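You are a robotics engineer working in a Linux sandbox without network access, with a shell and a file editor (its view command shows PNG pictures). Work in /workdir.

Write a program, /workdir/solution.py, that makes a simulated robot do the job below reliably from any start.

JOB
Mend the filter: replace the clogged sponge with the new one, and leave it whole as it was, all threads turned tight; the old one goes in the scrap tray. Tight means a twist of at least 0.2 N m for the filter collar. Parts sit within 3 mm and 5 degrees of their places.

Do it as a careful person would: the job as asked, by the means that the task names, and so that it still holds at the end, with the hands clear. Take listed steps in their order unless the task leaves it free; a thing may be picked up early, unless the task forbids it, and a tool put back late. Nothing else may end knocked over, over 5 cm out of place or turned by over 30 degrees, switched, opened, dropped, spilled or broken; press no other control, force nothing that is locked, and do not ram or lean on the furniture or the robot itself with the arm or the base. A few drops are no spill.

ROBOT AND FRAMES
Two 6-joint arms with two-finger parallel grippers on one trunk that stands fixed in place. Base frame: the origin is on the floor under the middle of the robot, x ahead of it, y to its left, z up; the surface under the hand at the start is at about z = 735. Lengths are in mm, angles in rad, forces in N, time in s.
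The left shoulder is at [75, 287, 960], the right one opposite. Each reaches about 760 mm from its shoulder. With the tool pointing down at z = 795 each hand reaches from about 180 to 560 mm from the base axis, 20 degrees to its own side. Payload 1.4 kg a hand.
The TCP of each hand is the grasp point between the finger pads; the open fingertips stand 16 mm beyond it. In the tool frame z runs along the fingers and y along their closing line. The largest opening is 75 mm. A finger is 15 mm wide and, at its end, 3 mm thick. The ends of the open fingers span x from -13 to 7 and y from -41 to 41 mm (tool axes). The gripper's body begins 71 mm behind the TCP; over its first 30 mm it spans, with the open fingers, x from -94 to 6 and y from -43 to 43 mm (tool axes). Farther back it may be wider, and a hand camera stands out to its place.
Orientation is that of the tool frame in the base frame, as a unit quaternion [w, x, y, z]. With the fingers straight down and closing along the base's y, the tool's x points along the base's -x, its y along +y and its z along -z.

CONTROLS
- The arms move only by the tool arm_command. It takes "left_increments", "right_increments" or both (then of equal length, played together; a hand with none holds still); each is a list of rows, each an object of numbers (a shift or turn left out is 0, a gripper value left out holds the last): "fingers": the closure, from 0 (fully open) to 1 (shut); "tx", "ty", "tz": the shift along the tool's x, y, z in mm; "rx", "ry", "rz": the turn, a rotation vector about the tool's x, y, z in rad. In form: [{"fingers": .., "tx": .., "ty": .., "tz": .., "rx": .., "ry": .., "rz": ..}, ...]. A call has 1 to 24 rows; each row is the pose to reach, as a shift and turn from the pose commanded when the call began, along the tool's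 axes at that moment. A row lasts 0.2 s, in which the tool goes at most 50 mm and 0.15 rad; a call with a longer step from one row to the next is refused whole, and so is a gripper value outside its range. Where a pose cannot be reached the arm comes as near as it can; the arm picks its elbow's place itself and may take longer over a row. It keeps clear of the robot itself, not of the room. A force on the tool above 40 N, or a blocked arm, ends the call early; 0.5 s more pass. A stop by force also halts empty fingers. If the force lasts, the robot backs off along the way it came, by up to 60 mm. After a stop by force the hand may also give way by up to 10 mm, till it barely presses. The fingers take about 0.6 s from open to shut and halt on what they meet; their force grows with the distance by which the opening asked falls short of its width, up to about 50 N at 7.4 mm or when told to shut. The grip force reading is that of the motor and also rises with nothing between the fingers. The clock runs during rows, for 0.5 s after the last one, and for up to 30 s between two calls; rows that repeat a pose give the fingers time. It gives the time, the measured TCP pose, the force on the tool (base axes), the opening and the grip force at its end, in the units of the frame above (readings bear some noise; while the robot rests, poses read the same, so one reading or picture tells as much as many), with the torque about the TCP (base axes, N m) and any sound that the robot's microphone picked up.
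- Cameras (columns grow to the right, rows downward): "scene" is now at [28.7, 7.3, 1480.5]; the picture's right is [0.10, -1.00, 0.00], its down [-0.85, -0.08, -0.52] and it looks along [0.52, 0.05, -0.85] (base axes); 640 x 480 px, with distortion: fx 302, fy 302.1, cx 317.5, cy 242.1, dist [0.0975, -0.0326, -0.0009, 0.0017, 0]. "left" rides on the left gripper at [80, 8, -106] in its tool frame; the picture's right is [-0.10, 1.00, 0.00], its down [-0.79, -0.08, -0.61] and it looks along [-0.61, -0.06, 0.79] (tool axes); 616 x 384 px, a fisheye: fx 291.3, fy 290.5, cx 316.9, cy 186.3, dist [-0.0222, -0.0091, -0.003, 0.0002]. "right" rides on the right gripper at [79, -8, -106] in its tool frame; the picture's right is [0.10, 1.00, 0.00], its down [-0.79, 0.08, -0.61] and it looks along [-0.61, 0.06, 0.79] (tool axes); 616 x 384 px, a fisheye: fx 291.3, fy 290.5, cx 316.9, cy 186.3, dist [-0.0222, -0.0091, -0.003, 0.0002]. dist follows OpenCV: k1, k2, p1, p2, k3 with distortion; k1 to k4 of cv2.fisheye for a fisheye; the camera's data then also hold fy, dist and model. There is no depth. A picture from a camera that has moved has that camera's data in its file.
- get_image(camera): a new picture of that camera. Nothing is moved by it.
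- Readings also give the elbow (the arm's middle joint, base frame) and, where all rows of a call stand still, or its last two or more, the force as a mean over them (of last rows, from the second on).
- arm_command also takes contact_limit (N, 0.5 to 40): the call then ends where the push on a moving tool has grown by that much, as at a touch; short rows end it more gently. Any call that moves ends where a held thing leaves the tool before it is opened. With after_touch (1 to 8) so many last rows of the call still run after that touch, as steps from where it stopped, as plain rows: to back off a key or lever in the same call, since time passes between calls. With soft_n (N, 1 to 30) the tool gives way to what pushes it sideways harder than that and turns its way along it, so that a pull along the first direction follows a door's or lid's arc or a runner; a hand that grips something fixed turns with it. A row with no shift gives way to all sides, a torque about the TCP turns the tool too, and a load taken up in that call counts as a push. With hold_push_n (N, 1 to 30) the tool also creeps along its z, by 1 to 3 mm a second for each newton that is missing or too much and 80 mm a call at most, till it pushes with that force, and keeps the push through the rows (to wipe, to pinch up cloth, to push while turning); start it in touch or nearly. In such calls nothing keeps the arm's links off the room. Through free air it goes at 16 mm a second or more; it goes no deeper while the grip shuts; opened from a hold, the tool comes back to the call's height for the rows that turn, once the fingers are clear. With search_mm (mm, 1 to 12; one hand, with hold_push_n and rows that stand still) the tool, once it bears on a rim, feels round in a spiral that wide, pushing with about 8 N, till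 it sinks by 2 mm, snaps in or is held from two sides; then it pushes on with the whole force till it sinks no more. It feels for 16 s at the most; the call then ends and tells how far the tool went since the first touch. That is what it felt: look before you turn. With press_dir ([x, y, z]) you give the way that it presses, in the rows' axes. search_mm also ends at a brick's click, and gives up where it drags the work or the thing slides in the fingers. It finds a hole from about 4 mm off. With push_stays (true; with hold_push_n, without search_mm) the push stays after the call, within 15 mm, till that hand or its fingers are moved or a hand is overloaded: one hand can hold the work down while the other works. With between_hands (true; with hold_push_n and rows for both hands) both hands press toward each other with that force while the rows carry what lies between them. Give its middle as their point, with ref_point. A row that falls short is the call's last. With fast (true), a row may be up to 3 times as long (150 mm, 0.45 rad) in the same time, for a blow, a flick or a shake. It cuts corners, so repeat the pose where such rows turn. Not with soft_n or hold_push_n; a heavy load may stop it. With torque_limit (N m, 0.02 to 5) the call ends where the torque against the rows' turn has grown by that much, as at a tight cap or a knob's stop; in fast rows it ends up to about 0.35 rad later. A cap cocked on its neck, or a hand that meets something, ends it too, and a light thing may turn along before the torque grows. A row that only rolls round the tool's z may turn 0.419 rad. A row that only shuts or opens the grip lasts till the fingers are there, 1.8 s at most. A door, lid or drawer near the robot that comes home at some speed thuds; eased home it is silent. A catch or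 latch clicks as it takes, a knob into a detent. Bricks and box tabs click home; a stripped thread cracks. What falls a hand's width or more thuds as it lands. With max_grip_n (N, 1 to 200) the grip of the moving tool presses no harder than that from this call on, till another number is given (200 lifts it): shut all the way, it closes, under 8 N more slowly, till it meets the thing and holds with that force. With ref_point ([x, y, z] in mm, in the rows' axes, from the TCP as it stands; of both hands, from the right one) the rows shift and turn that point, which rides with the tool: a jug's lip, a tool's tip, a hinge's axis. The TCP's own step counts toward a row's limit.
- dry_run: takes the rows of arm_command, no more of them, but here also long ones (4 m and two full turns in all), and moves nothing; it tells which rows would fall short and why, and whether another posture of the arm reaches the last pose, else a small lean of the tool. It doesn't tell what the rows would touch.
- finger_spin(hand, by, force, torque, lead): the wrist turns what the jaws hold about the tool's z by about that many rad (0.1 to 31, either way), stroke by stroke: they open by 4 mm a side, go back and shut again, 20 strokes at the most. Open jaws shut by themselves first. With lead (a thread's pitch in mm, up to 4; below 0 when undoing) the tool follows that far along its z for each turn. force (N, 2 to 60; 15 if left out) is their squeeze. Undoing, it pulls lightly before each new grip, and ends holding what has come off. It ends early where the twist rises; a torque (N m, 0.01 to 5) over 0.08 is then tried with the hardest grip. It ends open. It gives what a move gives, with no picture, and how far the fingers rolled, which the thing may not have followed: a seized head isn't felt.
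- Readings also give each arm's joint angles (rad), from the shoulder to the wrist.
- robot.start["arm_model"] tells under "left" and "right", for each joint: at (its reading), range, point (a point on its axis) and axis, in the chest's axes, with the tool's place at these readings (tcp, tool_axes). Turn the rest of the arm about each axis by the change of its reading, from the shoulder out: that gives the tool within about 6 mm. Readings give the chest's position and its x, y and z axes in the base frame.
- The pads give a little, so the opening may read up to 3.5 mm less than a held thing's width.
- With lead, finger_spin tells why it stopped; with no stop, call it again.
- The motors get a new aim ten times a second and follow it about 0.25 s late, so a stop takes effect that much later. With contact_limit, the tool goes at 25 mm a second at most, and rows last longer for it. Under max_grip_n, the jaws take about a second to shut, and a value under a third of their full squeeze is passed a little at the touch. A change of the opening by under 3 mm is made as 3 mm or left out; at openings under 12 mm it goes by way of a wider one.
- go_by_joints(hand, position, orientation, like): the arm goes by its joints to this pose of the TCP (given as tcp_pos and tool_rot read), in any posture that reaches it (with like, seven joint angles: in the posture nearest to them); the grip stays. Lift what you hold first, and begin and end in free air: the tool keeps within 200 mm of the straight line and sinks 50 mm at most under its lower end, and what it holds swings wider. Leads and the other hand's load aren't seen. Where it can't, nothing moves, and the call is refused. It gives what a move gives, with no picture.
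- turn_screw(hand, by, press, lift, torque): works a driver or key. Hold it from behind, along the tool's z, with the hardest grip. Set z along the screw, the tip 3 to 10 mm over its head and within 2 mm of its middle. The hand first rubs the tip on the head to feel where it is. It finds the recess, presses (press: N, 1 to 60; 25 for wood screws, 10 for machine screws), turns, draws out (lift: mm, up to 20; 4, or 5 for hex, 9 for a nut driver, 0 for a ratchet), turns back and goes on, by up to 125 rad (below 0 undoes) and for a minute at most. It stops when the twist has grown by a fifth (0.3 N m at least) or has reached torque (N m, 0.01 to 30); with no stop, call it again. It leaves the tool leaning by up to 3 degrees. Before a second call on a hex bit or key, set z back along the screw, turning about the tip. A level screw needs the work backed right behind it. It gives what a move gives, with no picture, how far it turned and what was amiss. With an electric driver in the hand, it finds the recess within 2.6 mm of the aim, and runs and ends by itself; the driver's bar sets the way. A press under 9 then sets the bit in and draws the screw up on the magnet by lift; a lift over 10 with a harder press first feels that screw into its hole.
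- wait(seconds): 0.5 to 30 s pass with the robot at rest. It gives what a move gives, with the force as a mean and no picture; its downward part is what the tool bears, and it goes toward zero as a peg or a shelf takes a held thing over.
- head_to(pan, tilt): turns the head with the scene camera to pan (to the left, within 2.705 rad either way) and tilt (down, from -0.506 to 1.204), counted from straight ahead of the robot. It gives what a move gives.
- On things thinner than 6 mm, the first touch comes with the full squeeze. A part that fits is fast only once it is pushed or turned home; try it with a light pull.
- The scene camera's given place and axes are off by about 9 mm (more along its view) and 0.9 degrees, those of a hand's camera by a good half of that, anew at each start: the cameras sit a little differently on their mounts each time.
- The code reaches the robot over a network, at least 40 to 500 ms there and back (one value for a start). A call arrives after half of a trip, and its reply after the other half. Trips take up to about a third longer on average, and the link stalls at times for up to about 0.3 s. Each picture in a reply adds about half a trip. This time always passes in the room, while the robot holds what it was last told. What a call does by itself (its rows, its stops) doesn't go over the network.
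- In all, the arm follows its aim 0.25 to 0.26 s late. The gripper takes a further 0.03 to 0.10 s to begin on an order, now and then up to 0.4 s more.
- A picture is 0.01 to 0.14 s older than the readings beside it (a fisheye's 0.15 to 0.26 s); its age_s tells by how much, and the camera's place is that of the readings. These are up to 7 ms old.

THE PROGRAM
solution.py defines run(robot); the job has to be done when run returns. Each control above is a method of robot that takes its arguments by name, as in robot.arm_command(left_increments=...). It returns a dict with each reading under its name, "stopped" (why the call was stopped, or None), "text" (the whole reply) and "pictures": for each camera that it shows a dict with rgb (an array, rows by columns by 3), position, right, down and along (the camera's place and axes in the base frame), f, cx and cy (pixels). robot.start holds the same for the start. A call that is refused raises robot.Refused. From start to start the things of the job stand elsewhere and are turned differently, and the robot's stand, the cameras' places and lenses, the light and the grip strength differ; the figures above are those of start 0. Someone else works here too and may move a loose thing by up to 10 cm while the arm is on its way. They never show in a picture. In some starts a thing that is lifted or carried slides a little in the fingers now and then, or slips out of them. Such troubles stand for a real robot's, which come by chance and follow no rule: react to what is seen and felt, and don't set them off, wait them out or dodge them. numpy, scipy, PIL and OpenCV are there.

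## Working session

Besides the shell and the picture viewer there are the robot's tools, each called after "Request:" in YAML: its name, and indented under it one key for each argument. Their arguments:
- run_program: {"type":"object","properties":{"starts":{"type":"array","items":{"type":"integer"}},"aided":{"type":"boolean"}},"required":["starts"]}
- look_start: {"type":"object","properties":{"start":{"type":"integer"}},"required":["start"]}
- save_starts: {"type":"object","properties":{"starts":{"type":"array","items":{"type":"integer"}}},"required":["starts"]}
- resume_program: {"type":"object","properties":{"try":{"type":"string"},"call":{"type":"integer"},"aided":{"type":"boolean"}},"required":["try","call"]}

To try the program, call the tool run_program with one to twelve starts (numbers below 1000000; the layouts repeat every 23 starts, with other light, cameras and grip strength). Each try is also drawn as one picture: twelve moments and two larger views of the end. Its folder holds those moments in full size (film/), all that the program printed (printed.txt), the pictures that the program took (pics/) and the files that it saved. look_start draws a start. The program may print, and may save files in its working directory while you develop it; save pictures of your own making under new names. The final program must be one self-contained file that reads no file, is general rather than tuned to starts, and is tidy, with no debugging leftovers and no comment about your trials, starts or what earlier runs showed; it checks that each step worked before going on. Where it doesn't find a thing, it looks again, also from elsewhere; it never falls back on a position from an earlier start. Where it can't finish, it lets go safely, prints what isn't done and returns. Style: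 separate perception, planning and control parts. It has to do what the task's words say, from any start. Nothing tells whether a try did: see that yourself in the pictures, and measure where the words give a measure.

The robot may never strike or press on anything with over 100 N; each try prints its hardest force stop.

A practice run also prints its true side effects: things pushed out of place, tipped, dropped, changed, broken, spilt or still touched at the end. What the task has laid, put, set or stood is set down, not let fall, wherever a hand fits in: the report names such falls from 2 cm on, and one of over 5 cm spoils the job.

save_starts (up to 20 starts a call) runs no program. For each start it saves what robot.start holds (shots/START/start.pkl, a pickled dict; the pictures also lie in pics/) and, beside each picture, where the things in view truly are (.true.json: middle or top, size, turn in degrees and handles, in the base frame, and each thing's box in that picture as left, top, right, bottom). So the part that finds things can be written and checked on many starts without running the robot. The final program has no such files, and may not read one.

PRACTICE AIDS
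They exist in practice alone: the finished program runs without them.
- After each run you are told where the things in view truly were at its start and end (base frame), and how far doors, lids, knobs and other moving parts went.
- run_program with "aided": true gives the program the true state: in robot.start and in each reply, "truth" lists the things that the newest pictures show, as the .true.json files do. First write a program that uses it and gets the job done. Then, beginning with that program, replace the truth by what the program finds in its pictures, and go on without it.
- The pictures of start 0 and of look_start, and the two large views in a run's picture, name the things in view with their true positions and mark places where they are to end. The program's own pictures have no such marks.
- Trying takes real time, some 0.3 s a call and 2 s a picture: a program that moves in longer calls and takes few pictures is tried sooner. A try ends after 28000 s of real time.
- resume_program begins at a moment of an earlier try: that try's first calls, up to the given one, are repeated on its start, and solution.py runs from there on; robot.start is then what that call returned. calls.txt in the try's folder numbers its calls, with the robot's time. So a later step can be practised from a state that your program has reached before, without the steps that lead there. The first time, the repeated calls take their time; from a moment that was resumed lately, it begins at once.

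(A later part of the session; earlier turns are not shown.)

```bash
cd /workdir && cat src/e_planning.py
```

```text
# =============================================================================
# Planning: postures, grips and routes
# =============================================================================

class Trouble(Exception):
    """A step went wrong in a way that another attempt may mend."""


REST = np.array([-0.55, -0.25, 1.75, 1.4, 1.57, 0.0])  # folded, and swung out of the other arm's way
STIFFNESS = np.array([80.0, 80.0, 80.0, 10.0, 10.0, 10.0])  # N m of torque to a rad by which a joint's command leads
ROOM = 32.0  # clearance that is wanted round an arm
HOLD_RADIUS = 45.0  # where on the foot's disc the second hand presses


def tool_frame(position, yaw, tilt=0.0, tilt_yaw=None):
    """The tool pointing down with its body toward yaw, its fingers then swung by tilt toward tilt_yaw."""
    upright = turn(UP * yaw) @ np.diag([-1.0, 1.0, -1.0])
    return Pose(position, turn(heading((yaw if tilt_yaw is None else tilt_yaw) - np.pi / 2) * tilt) @ upright)


def grip_on(part, tilt):
    """The tool in a part's own frame, holding it."""
    return tool_frame(UP * part.grip_height, 0.0, tilt)


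def beads(start, end, radius, count):
    return [(*point, radius) for point in np.linspace(start, end, count)]


# Spheres (x, y, z, radius) in tool axes; a finger's y counts from its pad.
FINGER_BEADS = np.array(
    [(2, 1.5, 12, 4), (-4, 1.5, 12, 4), (1, 2.5, 3, 5), (-10, 2.5, 3, 5)] + beads((0, 4, -9), (-19, 4, -9), 6, 3)
    + beads((-2, 7, -23), (-28, 7, -23), 8, 3) + beads((-4, 10, -39), (-48, 10, -39), 11, 4)
    + beads((-6, 13, -56), (-88, 13, -56), 14, 5))
HAND_BEADS = np.array(
    [bead for y in (-31, -10, 10, 31) for bead in beads((-6, y, -73), (-92, y, -73), 13, 5)]
    + [(-82, 0, -94, 18)] + beads((-44, 0, -95), (-44, 0, -175), 33, 4)
    + beads((0, 0, -116), (66, 0, -116), 11, 5) + [(86, 0, -113, 22)])


class Kinematics:
    """An arm's chain of joints, from the robot's own description of it."""

    def __init__(self, model, chest):
        self.used = [i for i, (low, high) in enumerate(model["range"]) if high > low]
        self.home = np.array(model["at"])[self.used]
        self.limits = np.array(model["range"])[self.used]
        self.points = chest.apply(np.array(model["point"])[self.used])
        self.axes = unit(np.array(model["axis"])[self.used]) @ chest.R.T
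        self.tool = chest * Pose(model["tcp"], Rotation.from_matrix(np.array(model["tool_axes"]).T).as_matrix())
        self.shoulder = self.points[0]

    def chain(self, q):
        """The tool's pose, and a point on each joint's axis and that axis."""
        R, shift = np.eye(3), np.zeros(3)
        points, axes = np.empty((6, 3)), np.empty((6, 3))
        for i in range(6):
            points[i], axes[i] = R @ self.points[i] + shift, R @ self.axes[i]
            R = R @ turn(self.axes[i] * (q[i] - self.home[i]))
            shift = points[i] - R @ self.points[i]
        return Pose(shift, R) * self.tool, points, axes

    def forward(self, q):
        return self.chain(q)[0]

    def jacobian(self, q):
        """The TCP's shift and the tool's turn for each joint, as columns."""
        tool, points, axes = self.chain(q)
        return np.cross(axes, tool.p - points).T, axes.T

    def inverse(self, pose, seed):
        """Joint angles that come nearest to the pose, and the miss (mm, with 200 mm to a rad)."""
        q = np.array(seed, float)
        for _ in range(30):
            tool, points, axes = self.chain(q)
            miss = np.r_[pose.p - tool.p, 200 * rotvec(pose.R @ tool.R.T)]
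            if norm(miss) < 0.02:
                break
            jacobian = np.vstack([np.cross(axes, tool.p - points).T, 200 * axes.T])
            step = jacobian.T @ np.linalg.solve(jacobian @ jacobian.T + 30 * np.eye(6), miss)
            moved = np.clip(q + step * min(1.0, 0.5 / np.abs(step).max()), *(self.limits + (-0.12, 0.12)).T)
            if np.abs(moved - q).max() < 1e-5:
                break
            q = moved
        return q, norm(miss)

    def spheres(self, q, opening):
        """Spheres (x, y, z, radius) that cover the hand, the wrist and both long links."""
        tool, points, axes = self.chain(q)
        fingers = FINGER_BEADS + (0, opening / 2, 0, 0)
        hand = np.vstack([fingers, fingers * (1, -1, 1, 1), HAND_BEADS])
        hand[:, :3] = tool.apply(hand[:, :3])
        wrist = tool.apply((-44, 0, -168))
        links = (beads(wrist + 58 * axes[4], wrist + 80 * axes[4], 40, 2)
                 + beads(points[3] - 15 * axes[3], points[3] + 15 * axes[3], 38, 2)
                 + beads(points[3], points[2], 42, 7)[1:] + beads(points[2], points[1], 52, 5)[:-1])
        return np.vstack([hand, links])


def sphere_gaps(spheres, others):
    return (cdist(spheres[:, :3], others[:, :3]) - others[:, 3]).min(axis=1) - spheres[:, 3]


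def cheapest(options, failure):
    """Of options that are (cost, choice), the choice that costs least."""
    cost, choice = min(options, key=lambda option: option[0], default=(np.inf, None))
    if np.isinf(cost):
        raise Trouble(failure)
    return choice


class Planner:
    """Chooses arms, grips, places and routes that are in reach and clear of the scene."""

    def __init__(self, scene, arms):
        self.scene, self.arms = scene, arms

    def other(self, arm):
        return self.arms[arm is self.arms[0]]

    def gaps(self, spheres, ignore, other_spheres):
        """The room round each sphere."""
        centres = spheres[:, :3]
        room = np.min([centres[:, 2] - BOARD_Z] + [solid.distance(centres) for solid in self.scene.solids(*ignore)], axis=0)
        return np.minimum(room - spheres[:, 3], sphere_gaps(spheres, other_spheres) - 8)

    def rate(self, arm, tool, opening, ignore=(), seed=None):
        """The cost of a pose with the other arm at rest (inf if it can't be had), and its joint angles."""
        azimuth = arm.azimuth(tool.p)
        q, miss = arm.solve(tool, np.array([-arm.side * azimuth, 0.6, 1.6, 0.7, 1.57, 0]) if seed is None else seed)
        margin = np.minimum(q - arm.kinematics.limits[:, 0], arm.kinematics.limits[:, 1] - q).min()
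        if miss > 1 or margin < 0.06 or q[2] < 0.5:
            return np.inf, q
        spheres = arm.spheres(q, opening)
        gaps = self.gaps(spheres, ignore, self.other(arm).spheres(REST, FULL_OPENING))
        wanted = np.clip(0.25 * np.linalg.norm(spheres[:, :3] - tool.p, axis=1), 2, ROOM)
        shortages = np.array([(0.2 - margin) / 0.1, (1.0 - q[2]) / 0.25, (wanted - gaps).max() / 8])
        return (float((np.maximum(shortages, 0) ** 2).sum()) if gaps.min() > -1 else np.inf), q

    # --- looking ---

    def viewpoints(self, arm, target, thing=None):
        """Rated joint angles from which the hand's camera sees a point."""
        solids, azimuth = self.scene.solids(thing), arm.azimuth(target)
        corners = target + np.array([(0, 0, 0), (30, 0, 0), (-30, 0, 0), (0, 30, 0), (0, -30, 0)])
        for distance, slant, spin in itertools.product((310, 380, 450), (0.6, 0.73, 0.45), (0, -0.5, 0.5, -1, 1, -1.5, 1.5)):
            eye = target + distance * (UP * np.cos(slant) - heading(azimuth + spin) * np.sin(slant))
            tool = tool_frame(eye, azimuth + spin, 0.25)
            cost, q = self.rate(arm, tool.shifted(-tool.R @ arm.mount.p), FULL_OPENING)
            hidden = np.any([solid.hits(eye, unit(corners - eye))[0] < distance - 30 for solid in solids], axis=0)
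            yield cost + 6 * hidden.mean() + distance / 150 + 3 * abs(slant - 0.6) + 0.6 * abs(spin), q

    # --- taking and placing ---

    def stations(self, arm, pose, grip, opening, rise, ignore):
        """Rated frames of a part at a pose, spun about its axis, to hold it by a grip there and rise mm above."""
        if pose.axis[2] > 0.9:
            azimuth = arm.azimuth(pose.p)
            frames = [(abs(spin), Pose.upright(pose.p, azimuth + spin)) for spin in np.arange(-2.4, 2.41, 0.4)]
        else:
            frames = [(0.0, Pose.along(pose.p, pose.axis) * Pose.upright((0, 0, 0), bearing(pose.axis) + spin))
                      for spin in (0, np.pi)]
        for cost, frame in frames:
            low, q = self.rate(arm, frame * grip, opening, ignore)
            if np.isfinite(low):
                yield 0.7 * cost + low + 0.5 * self.rate(arm, (frame * grip).shifted(UP * rise), opening, ignore, q)[0], frame

    def station_cost(self, *arguments):
        return min((cost for cost, _ in self.stations(*arguments)), default=np.inf)

    def pick_arguments(self, part):
        """How far the hand rises over a part that it takes, and what it may come close to."""
        if part in self.scene.filter.levels:
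            return POST_TOP + 12 - self.scene.filter.levels[part], (self.scene.filter,)
        return 55.0, (part,)

    def transfer(self, part, target, tilts):
        """The arm and the grip with which a standing part is best taken and brought to a target.

        The target is the filter, the tray, or None for any free place on the board.
        """
        options = []
        for arm, tilt in itertools.product(self.arms, tilts):
            grip = grip_on(part, tilt)
            cost = self.station_cost(arm, self.scene.pose_of(part), grip, FULL_OPENING, *self.pick_arguments(part))
            if target is self.scene.filter:
                cost += self.station_cost(arm, target.pose.raised(part.seat), grip, FULL_OPENING,
                                          POST_TOP + 20 - part.seat, (target, part))
            elif target is not None:
                cost += self.station_cost(arm, self.tray_place(arm), grip, FULL_OPENING, 45, (target, part))
            options.append((cost + 4 * abs(tilt - tilts[0]), (arm, grip)))
        return cheapest(options, f"no hand can bring the {part.name} to its place")

    def tray_place(self, arm):
        middle = level(self.scene.tray.pose.p) + UP * (BOARD_Z + TRAY_FLOOR)
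        way = level(middle - arm.kinematics.shoulder)
        return Pose(middle - unit(way) * np.clip(norm(way) - 560, 0, 14))

    def free_places(self, arm, part, count=10):
        """Rated poses on the board to stand a part, well away from all else."""
        points = self.scene.floor_points(20.0, -45.0)
        room = np.min([solid.distance(points + UP * height) for solid in self.scene.solids(part) for height in (5, 140)],
                      axis=0)
        reach = np.linalg.norm(level(points - arm.kinematics.shoulder), axis=1)
        way = np.linalg.norm(points - self.scene.filter.pose.p, axis=1)
        cost = (np.maximum(105 - room, 0) / 22) ** 2 + (np.abs(reach - 370) / 110) ** 2 + way / 250
        return [(cost[i], Pose(points[i])) for i in np.argsort(cost)[:3 * count:3]]

    def parking(self, arm, part, grip, count=10):
        """Rated frames in which a part, held by a grip, can be stood on the board."""
        return [(cost + extra, frame) for cost, place in self.free_places(arm, part, count)
                for extra, frame in self.stations(arm, place, grip, FULL_OPENING, 50, (part,))]

    def erection(self, part):
        """The arm, the frame and the grip with which a lying part can be taken and stood up."""
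        poses = [part.pose] + [Pose.along(part.pose.apply(UP * part.height), -part.pose.axis)] * part.reversible
        options = []
        for arm, tilt, share in itertools.product(self.arms, np.arange(-1.0, 1.01, 0.1), (1.0, 0.75)):
            if abs(tilt) < 0.5:
                continue
            grip = tool_frame(UP * part.grip_height * share, 0.0, tilt)
            picks = [option for pose in poses for option in self.stations(arm, pose, grip, FULL_OPENING, 55, (part,))]
            cost, frame = min(picks, key=lambda option: option[0], default=(np.inf, None))
            if np.isfinite(cost):
                cost += min((extra for extra, _ in self.parking(arm, part, grip, 3)), default=np.inf)
                options.append((cost + 2 * (1 - share), (arm, frame, grip)))
        return cheapest(options, f"no hand can stand the {part.name} up")

    # --- work on the filter ---

    @staticmethod
    def softness(arm, q):
        """How far the command has to lead the TCP for each newton of upright force (mm)."""
        shifts, _ = arm.kinematics.jacobian(q + arm.offset)
        return norm(shifts @ arm.straining(UP, q))

    def holds(self, arm):
        """Rated poses, in the foot's frame, with the shut fingertips on the foot's disc."""
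        foot = self.scene.filter
        azimuth = arm.azimuth(foot.pose.p)
        stack = Body(foot.shape[1:], foot.pose)
        for side, lean, skew, spin in itertools.product(np.arange(-1.8, 1.81, 0.45), (0.42, 0.55, 0.68), (-0.65, 0, 0.65),
                                                        np.arange(-1.6, 1.61, 0.8)):
            tip = UP * FOOT[0][2] - heading(azimuth + side) * HOLD_RADIUS
            hold = tool_frame(tip, azimuth + spin, lean, azimuth + side + skew).raised(-TIP_REACH)
            cost, q = self.rate(arm, hold.shifted(foot.pose.p), 0.0, (foot,))
            if np.isfinite(cost):
                spheres = arm.spheres(q, 0.0)
                gaps = stack.distance(spheres[:, :3]) - spheres[:, 3]
                wanted = np.clip(0.2 * np.linalg.norm(spheres[:, :3] - foot.pose.p - tip, axis=1), 4, 14)
                if gaps.min() > 3:
                    yield cost + self.softness(arm, q) + max((wanted - gaps).max() / 3, 0) ** 2, hold, q

    def pulls(self, arm):
        """Rated frames and grips for pulling the tube off."""
        tube = self.scene.tube
        for tilt in (0.16, 0.3, 0.45):
            grip = grip_on(tube, tilt)
            for cost, frame in self.stations(arm, self.scene.pose_of(tube), grip, 45.0, 60, (self.scene.filter,)):
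                q = self.rate(arm, frame * grip, 45.0)[1]
                yield cost + self.softness(arm, q), frame, grip, q

    def tug(self, holders, shunned):
        """For pulling the tube: the holding arm and its pose on the foot, and the pulling arm's frame and grip."""
        options = []
        for holder in holders:
            puller = self.other(holder)
            holds = sorted(self.holds(holder), key=lambda option: option[0])[:60]
            pulls = sorted(self.pulls(puller), key=lambda option: option[0])[:12]
            holding = [np.vstack([holder.spheres(q + holder.straining(-UP * push, q), 0.0) for push in (0, 25)])
                       for _, _, q in holds]
            for pull_cost, frame, grip, q in pulls:
                pulling = np.vstack([puller.spheres(q + puller.straining(UP * pull, q), 45.0) for pull in (0, 35)])
                for (hold_cost, hold, _), spheres in zip(holds, holding):
                    gap = sphere_gaps(spheres, pulling).min()
                    again = sum(arm is holder and hold.gap(tried)[1] < 0.4 for arm, tried in shunned)
                    cost = pull_cost + hold_cost + max((ROOM - gap) / 10, 0) ** 2 + 3 * again
                    options.append((cost if gap > 5 else np.inf, (holder, hold, frame, grip)))
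        return cheapest(options, "the two hands can't both get at the filter")

    def strokes(self, arms, grips=None):
        """For turning the collar: the arm, its grip, and the yaws between which it can sweep."""
        collar, foot = self.scene.collar, self.scene.filter
        spins, options = np.arange(-1.75, 1.76, 0.25), []
        for arm, grip in itertools.product(arms, grips or [grip_on(collar, tilt) for tilt in (0.25, 0.12, 0.36)]):
            yaws = arm.azimuth(foot.pose.p) + spins
            costs = [self.rate(arm, Pose.upright(foot.pose.p + UP * (collar.seat + 2), yaw) * grip, 62.0, (foot, collar))[0]
                     for yaw in yaws]
            for first, last in itertools.combinations(range(len(spins)), 2):
                if last - first >= 5:
                    cost = max(costs[first:last + 1]) + 16 / (yaws[last] - yaws[first]) + 8 * abs(grip.axis[0] - 0.25)
                    options.append((cost, (arm, grip, yaws[first], yaws[last])))
        return cheapest(options, "no hand can turn the collar")

    # --- routes ---

    def detours(self, arm, q):
        """Ways out of a posture: up, folding the arm, or both."""
        def fold(q, share):
            return q + share * np.r_[0, (REST - q)[1:]]

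        ways = [[], [fold(q, 0.4)], [fold(q, 1.0)]]
        for rise in (60, 130):
            raised, miss = arm.solve(arm.pose_at(q).shifted(UP * rise), q)
            limits = arm.kinematics.limits
            if miss < 1 and raised[2] > 0.5 and (raised > limits[:, 0] + 0.04).all() and (raised < limits[:, 1] - 0.04).all():
                ways += [[raised], [raised, fold(raised, 0.6)]]
        return ways

    def route(self, arm, goal, opening):
        """Joint angles, a row apart, from where the arm is to a goal."""
        other = self.other(arm)
        other_spheres = np.vstack([other.spheres(q, other.opening) for q in (other.q, other.q + other.lead)])

        def room(q):
            return self.gaps(arm.spheres(q, opening), (), other_spheres).min()

        def rows(corners):
            path = [corners[0]]
            for start, end in zip(corners, corners[1:]):
                shift, angle = arm.pose_at(start).gap(arm.pose_at(end))
                path += list(np.linspace(start, end, int(max(shift / 34, angle / 0.11, np.abs(end - start).max() / 0.12)) + 2)[1:])
            return path

        ends = [(arm.pose_at(q).p, room(q)) for q in (arm.q, goal)]
        paths = sorted((rows([arm.q] + out + back[::-1] + [goal])
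                        for out in self.detours(arm, arm.q) for back in self.detours(arm, goal)), key=len)
        best, least = paths[0], np.inf
        for path in paths:
            shortage = 0.0
            for q in path[1:-1]:
                tcp = arm.pose_at(q).p
                wanted = min([ROOM] + [gap - 1 + 0.15 * norm(tcp - end) for end, gap in ends])
                shortage = max(shortage, wanted - room(q))
                if shortage >= least:
                    break
            if shortage < least:
                best, least = path, shortage
            if least <= 0:
                break
        return best[1:]
```

```bash
cd /workdir && cat src/f_arm.py
```

```text
# =============================================================================
# Control: the arms
# =============================================================================

# How far each joint's command has to lead before friction lets it follow (rad).
DEAD_BAND = np.array([0.008, 0.021, 0.022, 0.022, 0.016, 0.014])
SENSES = np.array(list(itertools.product((-1, 1), repeat=6)))
ROW_SHIFT, ROW_TURN, MAX_ROWS = 45.0, 0.14, 24


class Stopped(Trouble):
    """The robot ended a move early."""


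class Link:
    """The robot's controls, keeping the newest readings."""

    def __init__(self, robot):
        self.robot = robot
        self.readings = dict(robot.start)
        self.sounds = ""
        self.arms = (Arm(self, "left"), Arm(self, "right"))

    def call(self, control, **arguments):
        try:
            reply = getattr(self.robot, control)(**arguments)
        except self.robot.Refused as refusal:
            raise Trouble(f"{control} was refused: {refusal}") from refusal
        self.readings.update(reply)
        self.sounds += " ".join(re.findall(r"heard:.*", reply["text"]))
        if "time" in reply:
            for arm in self.arms:
                arm.read()
        return reply

    def picture(self, camera):
        return self.call("get_image", camera=camera)["pictures"][camera]

    def play(self, plans, fingers=None, **options):
        """Command the joint angles that plans gives for each arm, in turn."""
        arms, spaced = list(plans), []
        last = np.array([arm.q + arm.lead for arm in arms])
        for command in np.stack([plans[arm] for arm in arms], axis=1):
            steps = [arm.kinematics.forward(a).gap(arm.kinematics.forward(b)) for arm, a, b in zip(arms, last, command)]
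            count = int(1.1 * np.max(np.array(steps) / (ROW_SHIFT, ROW_TURN))) + 1
            spaced += list(np.linspace(last, command, count + 1)[1:])
            last = command
        for part in np.array_split(spaced, (len(spaced) - 1) // MAX_ROWS + 1):
            rows = {f"{arm.name}_increments": arm.rows(part[:, i], fingers) for i, arm in enumerate(arms)}
            reply = self.call("arm_command", **rows, **options)
            short = re.search(r"as far as the arm can: row (\d+)", reply["text"])
            for i, arm in enumerate(arms):
                arm.lead = part[int(short.group(1)) - 1 if short else -1, i] - arm.q
            if reply["stopped"]:
                for arm in self.arms:
                    arm.lead = np.zeros(6)
                raise Stopped(reply["stopped"])
            if short:
                raise Stopped("a pose was out of reach")


class Arm:
    """One arm: calibrated poses, and moves that make up for its joints' friction."""

    def __init__(self, link, name):
        start = link.robot.start
        self.link, self.name = link, name
        self.side = 1 if name == "left" else -1
        chest = Pose(start["chest position"], np.array(start["chest axes"]).T)
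        self.kinematics = Kinematics(start["arm_model"][name], chest)
        self.offset = np.zeros(6)  # true joint angles minus read ones
        self.shift = np.zeros(3)  # from the arm's own reckoning to the scene's frame
        self.lead = np.zeros(6)  # commanded joint angles minus read ones
        self.load = self.grip = None  # the part that it carries, and the tool in that part's frame
        self.q = None
        self.read()
        picture = start["pictures"][name]
        axes = np.column_stack([picture["right"], picture["down"], picture["along"]])
        self.nominal_mount = self.tool.inverse() * Pose(picture["position"], Rotation.from_matrix(axes).as_matrix())
        self.mount = self.nominal_mount
        self.finger_shots = [(picture, self.opening)]
        self.sightings = []

    # --- state ---

    def read(self):
        readings = self.link.readings
        w, x, y, z = readings[f"{self.name}_tool_rot"]
        tool = Pose(readings[f"{self.name}_tcp_pos"], Rotation.from_quat([x, y, z, w]).as_matrix())
        q = self.kinematics.inverse(tool, np.array(readings[f"{self.name}_joint angles"])[self.kinematics.used])[0]
        if self.q is not None:
            self.lead = self.lead - (q - self.q)
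        self.q = q
        self.opening = float(readings[f"{self.name}_grip_width"])
        self.torque = np.array(readings[f"{self.name}_ft_torque"])

    def pose_at(self, q):
        return self.kinematics.forward(q + self.offset).shifted(self.shift)

    @property
    def tool(self):
        return self.pose_at(self.q)

    @property
    def load_pose(self):
        return self.tool * self.grip.inverse()

    def azimuth(self, point):
        return bearing(point - self.kinematics.shoulder)

    def solve(self, pose, seed=None):
        """Read joint angles that put the tool at this pose, and by how much they miss it."""
        q, miss = self.kinematics.inverse(pose.shifted(-self.shift), (self.q if seed is None else seed) + self.offset)
        return q - self.offset, miss

    def spheres(self, q, opening):
        """Spheres that cover the arm and its load."""
        spheres = self.kinematics.spheres(q + self.offset, opening) + (*self.shift, 0)
        if not self.load:
            return spheres
        rims = [UP * height + radius * heading(yaw) for radius, low, high, _ in self.load.shape
                for height in (low, high) for yaw in np.arange(0, 6.2, np.pi / 4)]
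        points = (self.pose_at(q) * self.grip.inverse()).apply(rims + [(0, 0, 0)])
        return np.vstack([spheres, np.column_stack([points, np.zeros(len(points))])])

    def straining(self, force, q):
        """The lead of each joint that makes the tool exert a force (N)."""
        return force @ self.kinematics.jacobian(q + self.offset)[0] / 1000 / STIFFNESS

    # --- the hand's camera ---

    def view(self):
        picture = self.link.picture(self.name)
        if len(self.finger_shots) < 3 and self.opening > 70 and not self.load:
            self.finger_shots.append((picture, self.opening))
            mount, found = calibrate_mount(self.nominal_mount, self.finger_shots)
            if found > 0.5:
                self.mount = mount
        tool = self.tool
        return View(picture, tool * self.mount, Gripper(tool, self.opening))

    def calibrate(self, pose, lean_error, height_error):
        """Refine the joint offsets from a thing that was just seen at pose and stands upright on the board.

        Returns its pose as the refined arm sees it.
        """
        in_tool = self.tool.inverse() * pose
        self.sightings = self.sightings[-29:] + [(self.q, in_tool, np.array([lean_error, lean_error, height_error]))]

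        def misfit(offset):
            rows = [offset / 0.035]
            for age, (q, seen, error) in enumerate(reversed(self.sightings)):
                placed = self.kinematics.forward(q + offset) * seen
                rows.append(np.r_[placed.axis[:2], placed.p[2] - BOARD_Z] / error / (1 + 0.15 * age))
            return np.concatenate(rows)

        for _ in range(4 if len(self.sightings) == 1 else 2):
            here = misfit(self.offset)
            jacobian = np.column_stack([(misfit(self.offset + 1e-4 * e) - here) / 1e-4 for e in np.eye(6)])
            weighted = jacobian.T / (1 + (here / 3) ** 2)
            self.offset = self.offset - np.linalg.solve(weighted @ jacobian, weighted @ here)
        return self.tool * in_tool

    # --- motion ---

    def rows(self, commands, fingers):
        """Commanded joint angles as the rows of one call."""
        origin = self.kinematics.forward(self.q + self.lead).inverse()
        rows = []
        for command in commands:
            step = origin * self.kinematics.forward(command)
            row = dict(zip(("tx", "ty", "tz", "rx", "ry", "rz"), map(float, np.r_[step.p, rotvec(step.R)])))
            if fingers is not None:
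                row["fingers"] = float(np.clip(1 - fingers / FULL_OPENING, 0, 1))
            rows.append(row)
        return rows

    def play(self, commands, fingers=None, **options):
        self.link.play({self: commands}, fingers, **options)

    def trace(self, poses):
        """Joint angles for a run of poses."""
        path = [self.q]
        for pose in poses:
            q, miss = self.solve(pose, path[-1])
            if miss > 3:
                raise Trouble(f"the {self.name} hand can't reach its pose")
            path.append(q)
        return path[1:]

    def follow(self, path, fingers=None):
        """Run along these joint angles through free air, leading each joint by its dead band."""
        path = np.vstack([self.q, path])
        lead, commands = np.clip(self.lead, -DEAD_BAND, DEAD_BAND), []
        for i in range(1, len(path)):
            ahead = path[min(i + 1, len(path) - 1)] - path[max(i - 2, 0)]
            lead = np.where(np.abs(ahead) > 0.15 * DEAD_BAND, np.sign(ahead) * DEAD_BAND, lead)
            commands.append(path[i] + lead)
        self.play(commands + [commands[-1]] * 2 + [path[-1] + 0.3 * lead], fingers)

    def move(self, pose, pace=25.0, fingers=None):
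        """Go straight to a pose, pace mm to a row."""
        origin = self.tool
        shift, angle = origin.gap(pose)
        shares = np.linspace(0, 1, int(max(shift, 250 * angle) / pace) + 2)[1:]
        self.follow(self.trace(origin.toward(pose, share) for share in shares), fingers)

    def _descent(self, q):
        """Joint steps for a short way straight down on which every joint slides."""
        shifts, turns = self.kinematics.jacobian(q + self.offset)
        jacobian = np.vstack([shifts, 100 * turns])
        straight = np.linalg.solve(jacobian.T @ jacobian + 300 * np.eye(6), -16 * shifts[2])
        steps = SENSES * np.maximum(SENSES * straight, 1.3 * DEAD_BAND)
        errors = (steps - straight) @ jacobian.T * (1, 1, 0.4, 1, 1, 1)
        return steps[np.linalg.norm(errors, axis=1).argmin()]

    def settle(self, pose, tolerance=1.0):
        """Come down on a pose from a little above, all joints sliding, till the readings agree with it."""
        goal = self.trace([pose])[0]
        step = self._descent(goal)
        band = np.sign(step) * DEAD_BAND
        for _ in range(3):
            shift, angle = self.tool.gap(pose)
            if shift < tolerance and angle < 0.015 * tolerance:
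                return
            down = np.linspace(goal - step - band, goal + band, 4)
            self.play([down[0], *down, down[-1], down[-1], goal + 0.3 * band])
            if self.tool.p[2] - pose.p[2] < 4:
                self.lead = 0.3 * band

    def bear(self, path, force, **options):
        """Run along these joint angles while the tool exerts a force."""
        commands = []
        for i, q in enumerate(path):
            ahead = path[min(i + 1, len(path) - 1)] - path[max(i - 1, 0)]
            commands.append(q + np.clip(ahead / 0.3, -DEAD_BAND, DEAD_BAND) + self.straining(force, q))
        self.play(commands + [commands[-1]], **options)

    def relax(self, fingers=None):
        """Take all strain off the joints."""
        self.play([self.q] * 2, fingers)

    def set_fingers(self, opening, squeeze=200.0):
        self.play([self.q + self.lead] * 2, opening, max_grip_n=squeeze)
```

```bash
cd /workdir && cat src/g_handling.py
```

```text
# =============================================================================
# Control: looking, taking and setting down
# =============================================================================

WIDE_REACH = 135.0  # how far from its last place a thing is looked for at first
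DRIFT = 14.0  # a thing that shows this near its last place hasn't moved: the arm's reckoning has


class Handler:
    """What both arms can do with any part, with a look before and a check after."""

    def __init__(self, link):
        self.link, self.arms = link, link.arms
        self.scene = Scene()
        self.planner = Planner(self.scene, self.arms)

    # --- getting about ---

    def fold(self):
        for arm in self.arms:
            for goal in (np.r_[arm.q[0], REST[1:]], REST):
                arm.follow(np.linspace(arm.q, goal, int(np.abs(goal - arm.q).max() / 0.11) + 2)[1:], FULL_OPENING)

    def travel(self, arm, goal, opening=None):
        arm.follow(self.planner.route(arm, goal, max(arm.opening, opening or 0.0)), opening)

    def travel_to(self, arm, tool, opening=None):
        q = self.planner.rate(arm, tool, arm.opening)[1]
        if arm.pose_at(q).gap(tool)[0] > 15:
            raise Trouble(f"the {arm.name} hand can't reach its pose")
        self.travel(arm, np.clip(q, *(arm.kinematics.limits + (0.04, -0.04)).T), opening)

    def rest(self, arm):
        if np.abs(arm.q - REST).max() > 0.1:
            self.travel(arm, REST, None if arm.load else FULL_OPENING)

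    def make_way(self, arm):
        self.rest(self.planner.other(arm))

    # --- looking ---

    def survey(self):
        """Find the board and all on it."""
        scene, board = self.scene, None
        pan, tilt = self.link.readings["head pan, tilt"]
        for turned in (0.0, 0.5, -0.5):
            if turned:
                self.link.call("head_to", pan=pan + turned, tilt=tilt)
            view = View(self.link.picture("scene"))
            board = find_board(view)
            if board:
                break
        if board is None:
            raise Trouble("the work board isn't in sight")
        scene.place_board(board)
        for thing in (scene.filter, scene.new_sponge):
            self.spot(view, thing)
        tray = find_tray(view, scene, scene.floor_points(10.0))[0]
        if tray:
            scene.place_tray(tray)

    def spot(self, view, thing):
        """Note where a thing shows in a picture from afar, if it does."""
        body = find_anywhere(view, self.scene, thing)
        if body:
            sight = body.middle - view.pose.p
            height = BOARD_Z + (body.height / 2 if body.pose.axis[2] > 0.9 else body.radius)
            place = body.pose.shifted(sight * (height - body.middle[2]) / sight[2])
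            thing.pose = Pose(level(place.p) + UP * BOARD_Z) if body.pose.axis[2] > 0.9 else place
        return body is not None

    def occluders(self, arm, thing):
        load = [Body(arm.load.shape, arm.load_pose)] if arm.load else []
        return self.scene.solids(thing, self.scene.tray) + load

    def sight(self, arm, thing, reach=10.0, touched=False, view=None):
        """Measure a thing's pose with a hand's camera. Returns the picture, or None if it doesn't show there."""
        view = view or arm.view()
        others, shifts = self.occluders(arm, thing), plane_grid(reach, reach, 3.0 if reach < 40 else 5.0)
        body = find_body(view, thing.shape, [thing.pose], shifts, others, 12.0 if reach > 12 else 5.0)
        if body is None and reach > 40:
            body = find_body(view, thing.shape, thing.resting_poses(thing.pose.apply(UP * thing.height / 2)), shifts, others)
        if body is None or abs(body.middle[2] - thing.middle[2]) > 45:
            return None
        if body.pose.axis[2] < 0.9:
            thing.pose = body.pose
            return view
        first = not arm.sightings
        seen = arm.calibrate(body.pose, 0.008 if thing is self.scene.filter else 0.03, 1.5)
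        pose = Pose(seen.apply(UP * body.seen_height) - UP * body.seen_height)
        error = level(thing.pose.p - pose.p)
        if not touched and thing.standing and norm(error) < (2.8 * DRIFT if first else DRIFT):
            arm.shift, pose = arm.shift + error, pose.shifted(error)
        thing.pose = pose
        view.pose, view.gripper.pose = arm.tool * arm.mount, arm.tool
        return view

    def resight(self, arm, thing, reach=10.0, touched=False):
        """Measure a thing's pose anew from nearby, looking further afield if it has gone."""
        view = arm.view()
        for width in (reach, WIDE_REACH):
            if self.sight(arm, thing, width, touched, view):
                return view
        raise Trouble(f"the {thing.name} isn't where it was")

    def look_at(self, arm, target, thing=None):
        self.make_way(arm)
        self.travel(arm, cheapest(self.planner.viewpoints(arm, target, thing), "there is no place to look from"),
                    None if arm.load else FULL_OPENING)

    def nearest_arm(self, target, thing=None):
        """The free arm that has the best view of a point."""
        return cheapest([(cost, arm) for arm in self.arms if not arm.load
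                         for cost, _ in self.planner.viewpoints(arm, target, thing)], "there is no place to look from")

    def inspect(self, arm, thing):
        """Go and measure a thing, searching for it if it isn't near its last place."""
        for _ in range(2):
            if thing.pose is not None:
                self.look_at(arm, thing.middle, thing)
                view = self.sight(arm, thing, WIDE_REACH)
                if view:
                    return view
            self.search(thing)
        raise Trouble(f"the {thing.name} can't be made out")

    def outlooks(self):
        """Pictures of the board: by the head's camera, then by the hands' from several places."""
        for arm in self.arms:
            self.rest(arm)
        yield View(self.link.picture("scene"))
        for x, y in ((-130, -150), (-130, 150), (-230, 0), (0, -230), (0, 230), (-250, -250), (-250, 250)):
            target = self.scene.board.apply((x, y, 20))
            try:
                arm = self.nearest_arm(target)
            except Trouble:
                continue
            self.look_at(arm, target)
            yield arm.view()

    def search(self, thing):
        thing.pose = None
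        if not any(self.spot(view, thing) for view in self.outlooks()):
            raise Trouble(f"the {thing.name} is nowhere in sight")

    def inspect_tray(self, arm):
        scene = self.scene
        if scene.tray:
            self.look_at(arm, scene.tray.pose.p, scene.tray)
            if self.sight_tray(arm.view(), WIDE_REACH):
                return
        scene.tray = None
        for view in self.outlooks():
            tray = find_tray(view, scene, scene.floor_points(10.0))[0]
            if tray:
                return scene.place_tray(tray)
        raise Trouble("the scrap tray is nowhere in sight")

    def sight_tray(self, view, reach):
        scene = self.scene
        tray = find_tray(view, scene, plane_grid(reach, reach, 10.0) + level(scene.tray.pose.p) + UP * BOARD_Z)[0]
        if tray:
            scene.place_tray(tray)
        return tray is not None

    # --- taking ---

    def reach_for(self, arm, part, frame, grip, opening):
        """Bring the open fingers round a part, following it if it has moved. Returns the part's frame."""
        scene = self.scene
        host = scene.filter if part in scene.filter.levels else part
        rise = (part.height if frame.axis[2] > 0.9 else 2 * part.radius) + TIP_REACH + 18 - ((frame * grip).p - frame.p)[2]
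        self.make_way(arm) if host is part else None
        for _ in range(3):
            was = frame
            self.travel_to(arm, (frame * grip).shifted(UP * rise), opening)
            self.resight(arm, host, 24.0)
            frame = frame.laid_on(self.facing(part, frame))
            if frame.gap(was)[1] > 0.5 or frame.gap(was)[0] > 45:
                raise Trouble(f"the {part.name} was moved")
            if frame.gap(was)[0] < 15:
                break
        arm.move((frame * grip).shifted(UP * 14), 12.0)
        for _ in range(2):
            arm.settle(frame * grip, 1.5)
            if not self.sight(arm, host, 6.0, touched=True):
                break
            frame = frame.laid_on(self.facing(part, frame))
            if arm.tool.gap(frame * grip)[0] < 2.5:
                break
        return frame

    def facing(self, part, frame):
        """A part's pose, taken from the end that a frame starts at."""
        pose = self.scene.pose_of(part)
        if part.reversible and np.dot(pose.axis, frame.axis) < 0:
            return Pose.along(pose.apply(UP * part.height), -pose.axis)
        return pose

    def clasp(self, arm, part):
        arm.set_fingers(0.0, part.squeeze)
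        if abs(arm.opening - part.grip_width) > 9:
            raise Trouble(f"the fingers missed the {part.name}")

    def hold(self, arm, part, frame):
        """Note that a hand now carries a part, which it took at frame."""
        in_tool = arm.tool.inverse() * frame
        axis = unit(in_tool.axis * (1, 0, 1))
        centred = Pose(in_tool.p * (1, 0, 1), np.column_stack([np.cross((0, 1, 0), axis), (0, 1, 0), axis]))
        self.scene.filter.remove(part)
        self.scene.carried.add(part)
        arm.load, arm.grip = part, centred.inverse()

    def let_go(self, arm, opening=FULL_OPENING):
        arm.set_fingers(opening)
        self.unload(arm)

    def unload(self, arm):
        if arm.load:
            arm.load.pose = arm.load_pose
            self.scene.carried.discard(arm.load)
            arm.load = arm.grip = None

    def check_load(self, arm, view=None):
        """Make sure that a hand still has its part, and note how far that has slid in the fingers."""
        part = arm.load
        if arm.opening < part.grip_width - 12:
            raise Trouble(f"the {part.name} slipped out of the fingers")
        view, was = view or arm.view(), arm.load_pose
        body = Body(part.shape, was).fit(view, 3.0, 0.06)
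        if body.quality < 0.55:
            slides = plane_grid(24, 24, 2.0)[:, (0, 2, 1)] @ arm.tool.R.T
            poses = [was.turned(turn(arm.tool.R[:, 1] * pitch), arm.tool.p) for pitch in (0, -0.2, 0.2, -0.4, 0.4)]
            moved = find_body(view, part.shape, poses, slides, (), 5.0, 0.12)
            body = moved if moved and moved.quality > body.quality + 0.05 else body
        if body.quality < GOOD_FIT:
            return
        if norm(body.pose.p - was.p) > 2.5 or angle_between(body.pose.axis, was.axis) > 0.07:
            self.hold(arm, part, body.pose)

    def take(self, arm, part, grip, frame=None):
        """Pick a part up, from the board or off the post."""
        scene = self.scene
        rise, ignore = self.planner.pick_arguments(part)
        frame = frame or cheapest(self.planner.stations(arm, scene.pose_of(part), grip, FULL_OPENING, rise, ignore),
                                  f"the {part.name} is out of reach")
        frame = self.reach_for(arm, part, frame, grip, min(FULL_OPENING, part.grip_width + 30))
        self.clasp(arm, part)
        self.hold(arm, part, frame)
        arm.move(arm.tool.shifted(UP * rise), 7.0)
        self.check_load(arm)

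    def stand_up(self, part):
        """Put a part that lies on the board on its end."""
        arm, frame, grip = self.planner.erection(part)
        self.take(arm, part, grip, frame)
        self.park(arm)

    # --- setting down ---

    def set_down(self, arm, frame, rise=35.0):
        """Stand the carried part at a frame and draw the hand away."""
        part = arm.load
        self.travel_to(arm, (frame * arm.grip).shifted(UP * rise))
        self.check_load(arm)
        arm.move((frame * arm.grip).shifted(UP * 14), 10.0)
        arm.move((frame * arm.grip).shifted(-UP * 5), 3.0)
        arm.relax()
        self.let_go(arm, min(FULL_OPENING, part.grip_width + 30))
        part.pose = Pose(level(part.pose.p) + UP * frame.p[2])
        arm.move(arm.tool.shifted(UP * (frame.p[2] + part.height + TIP_REACH + 20 - arm.tool.p[2])), 12.0)

    def park(self, arm):
        """Stand the carried part on a free place of the board."""
        part = arm.load
        self.make_way(arm)
        self.set_down(arm, cheapest(self.planner.parking(arm, part, arm.grip), f"there is no room for the {part.name}"))
        self.resight(arm, part, 24.0, touched=True)
```

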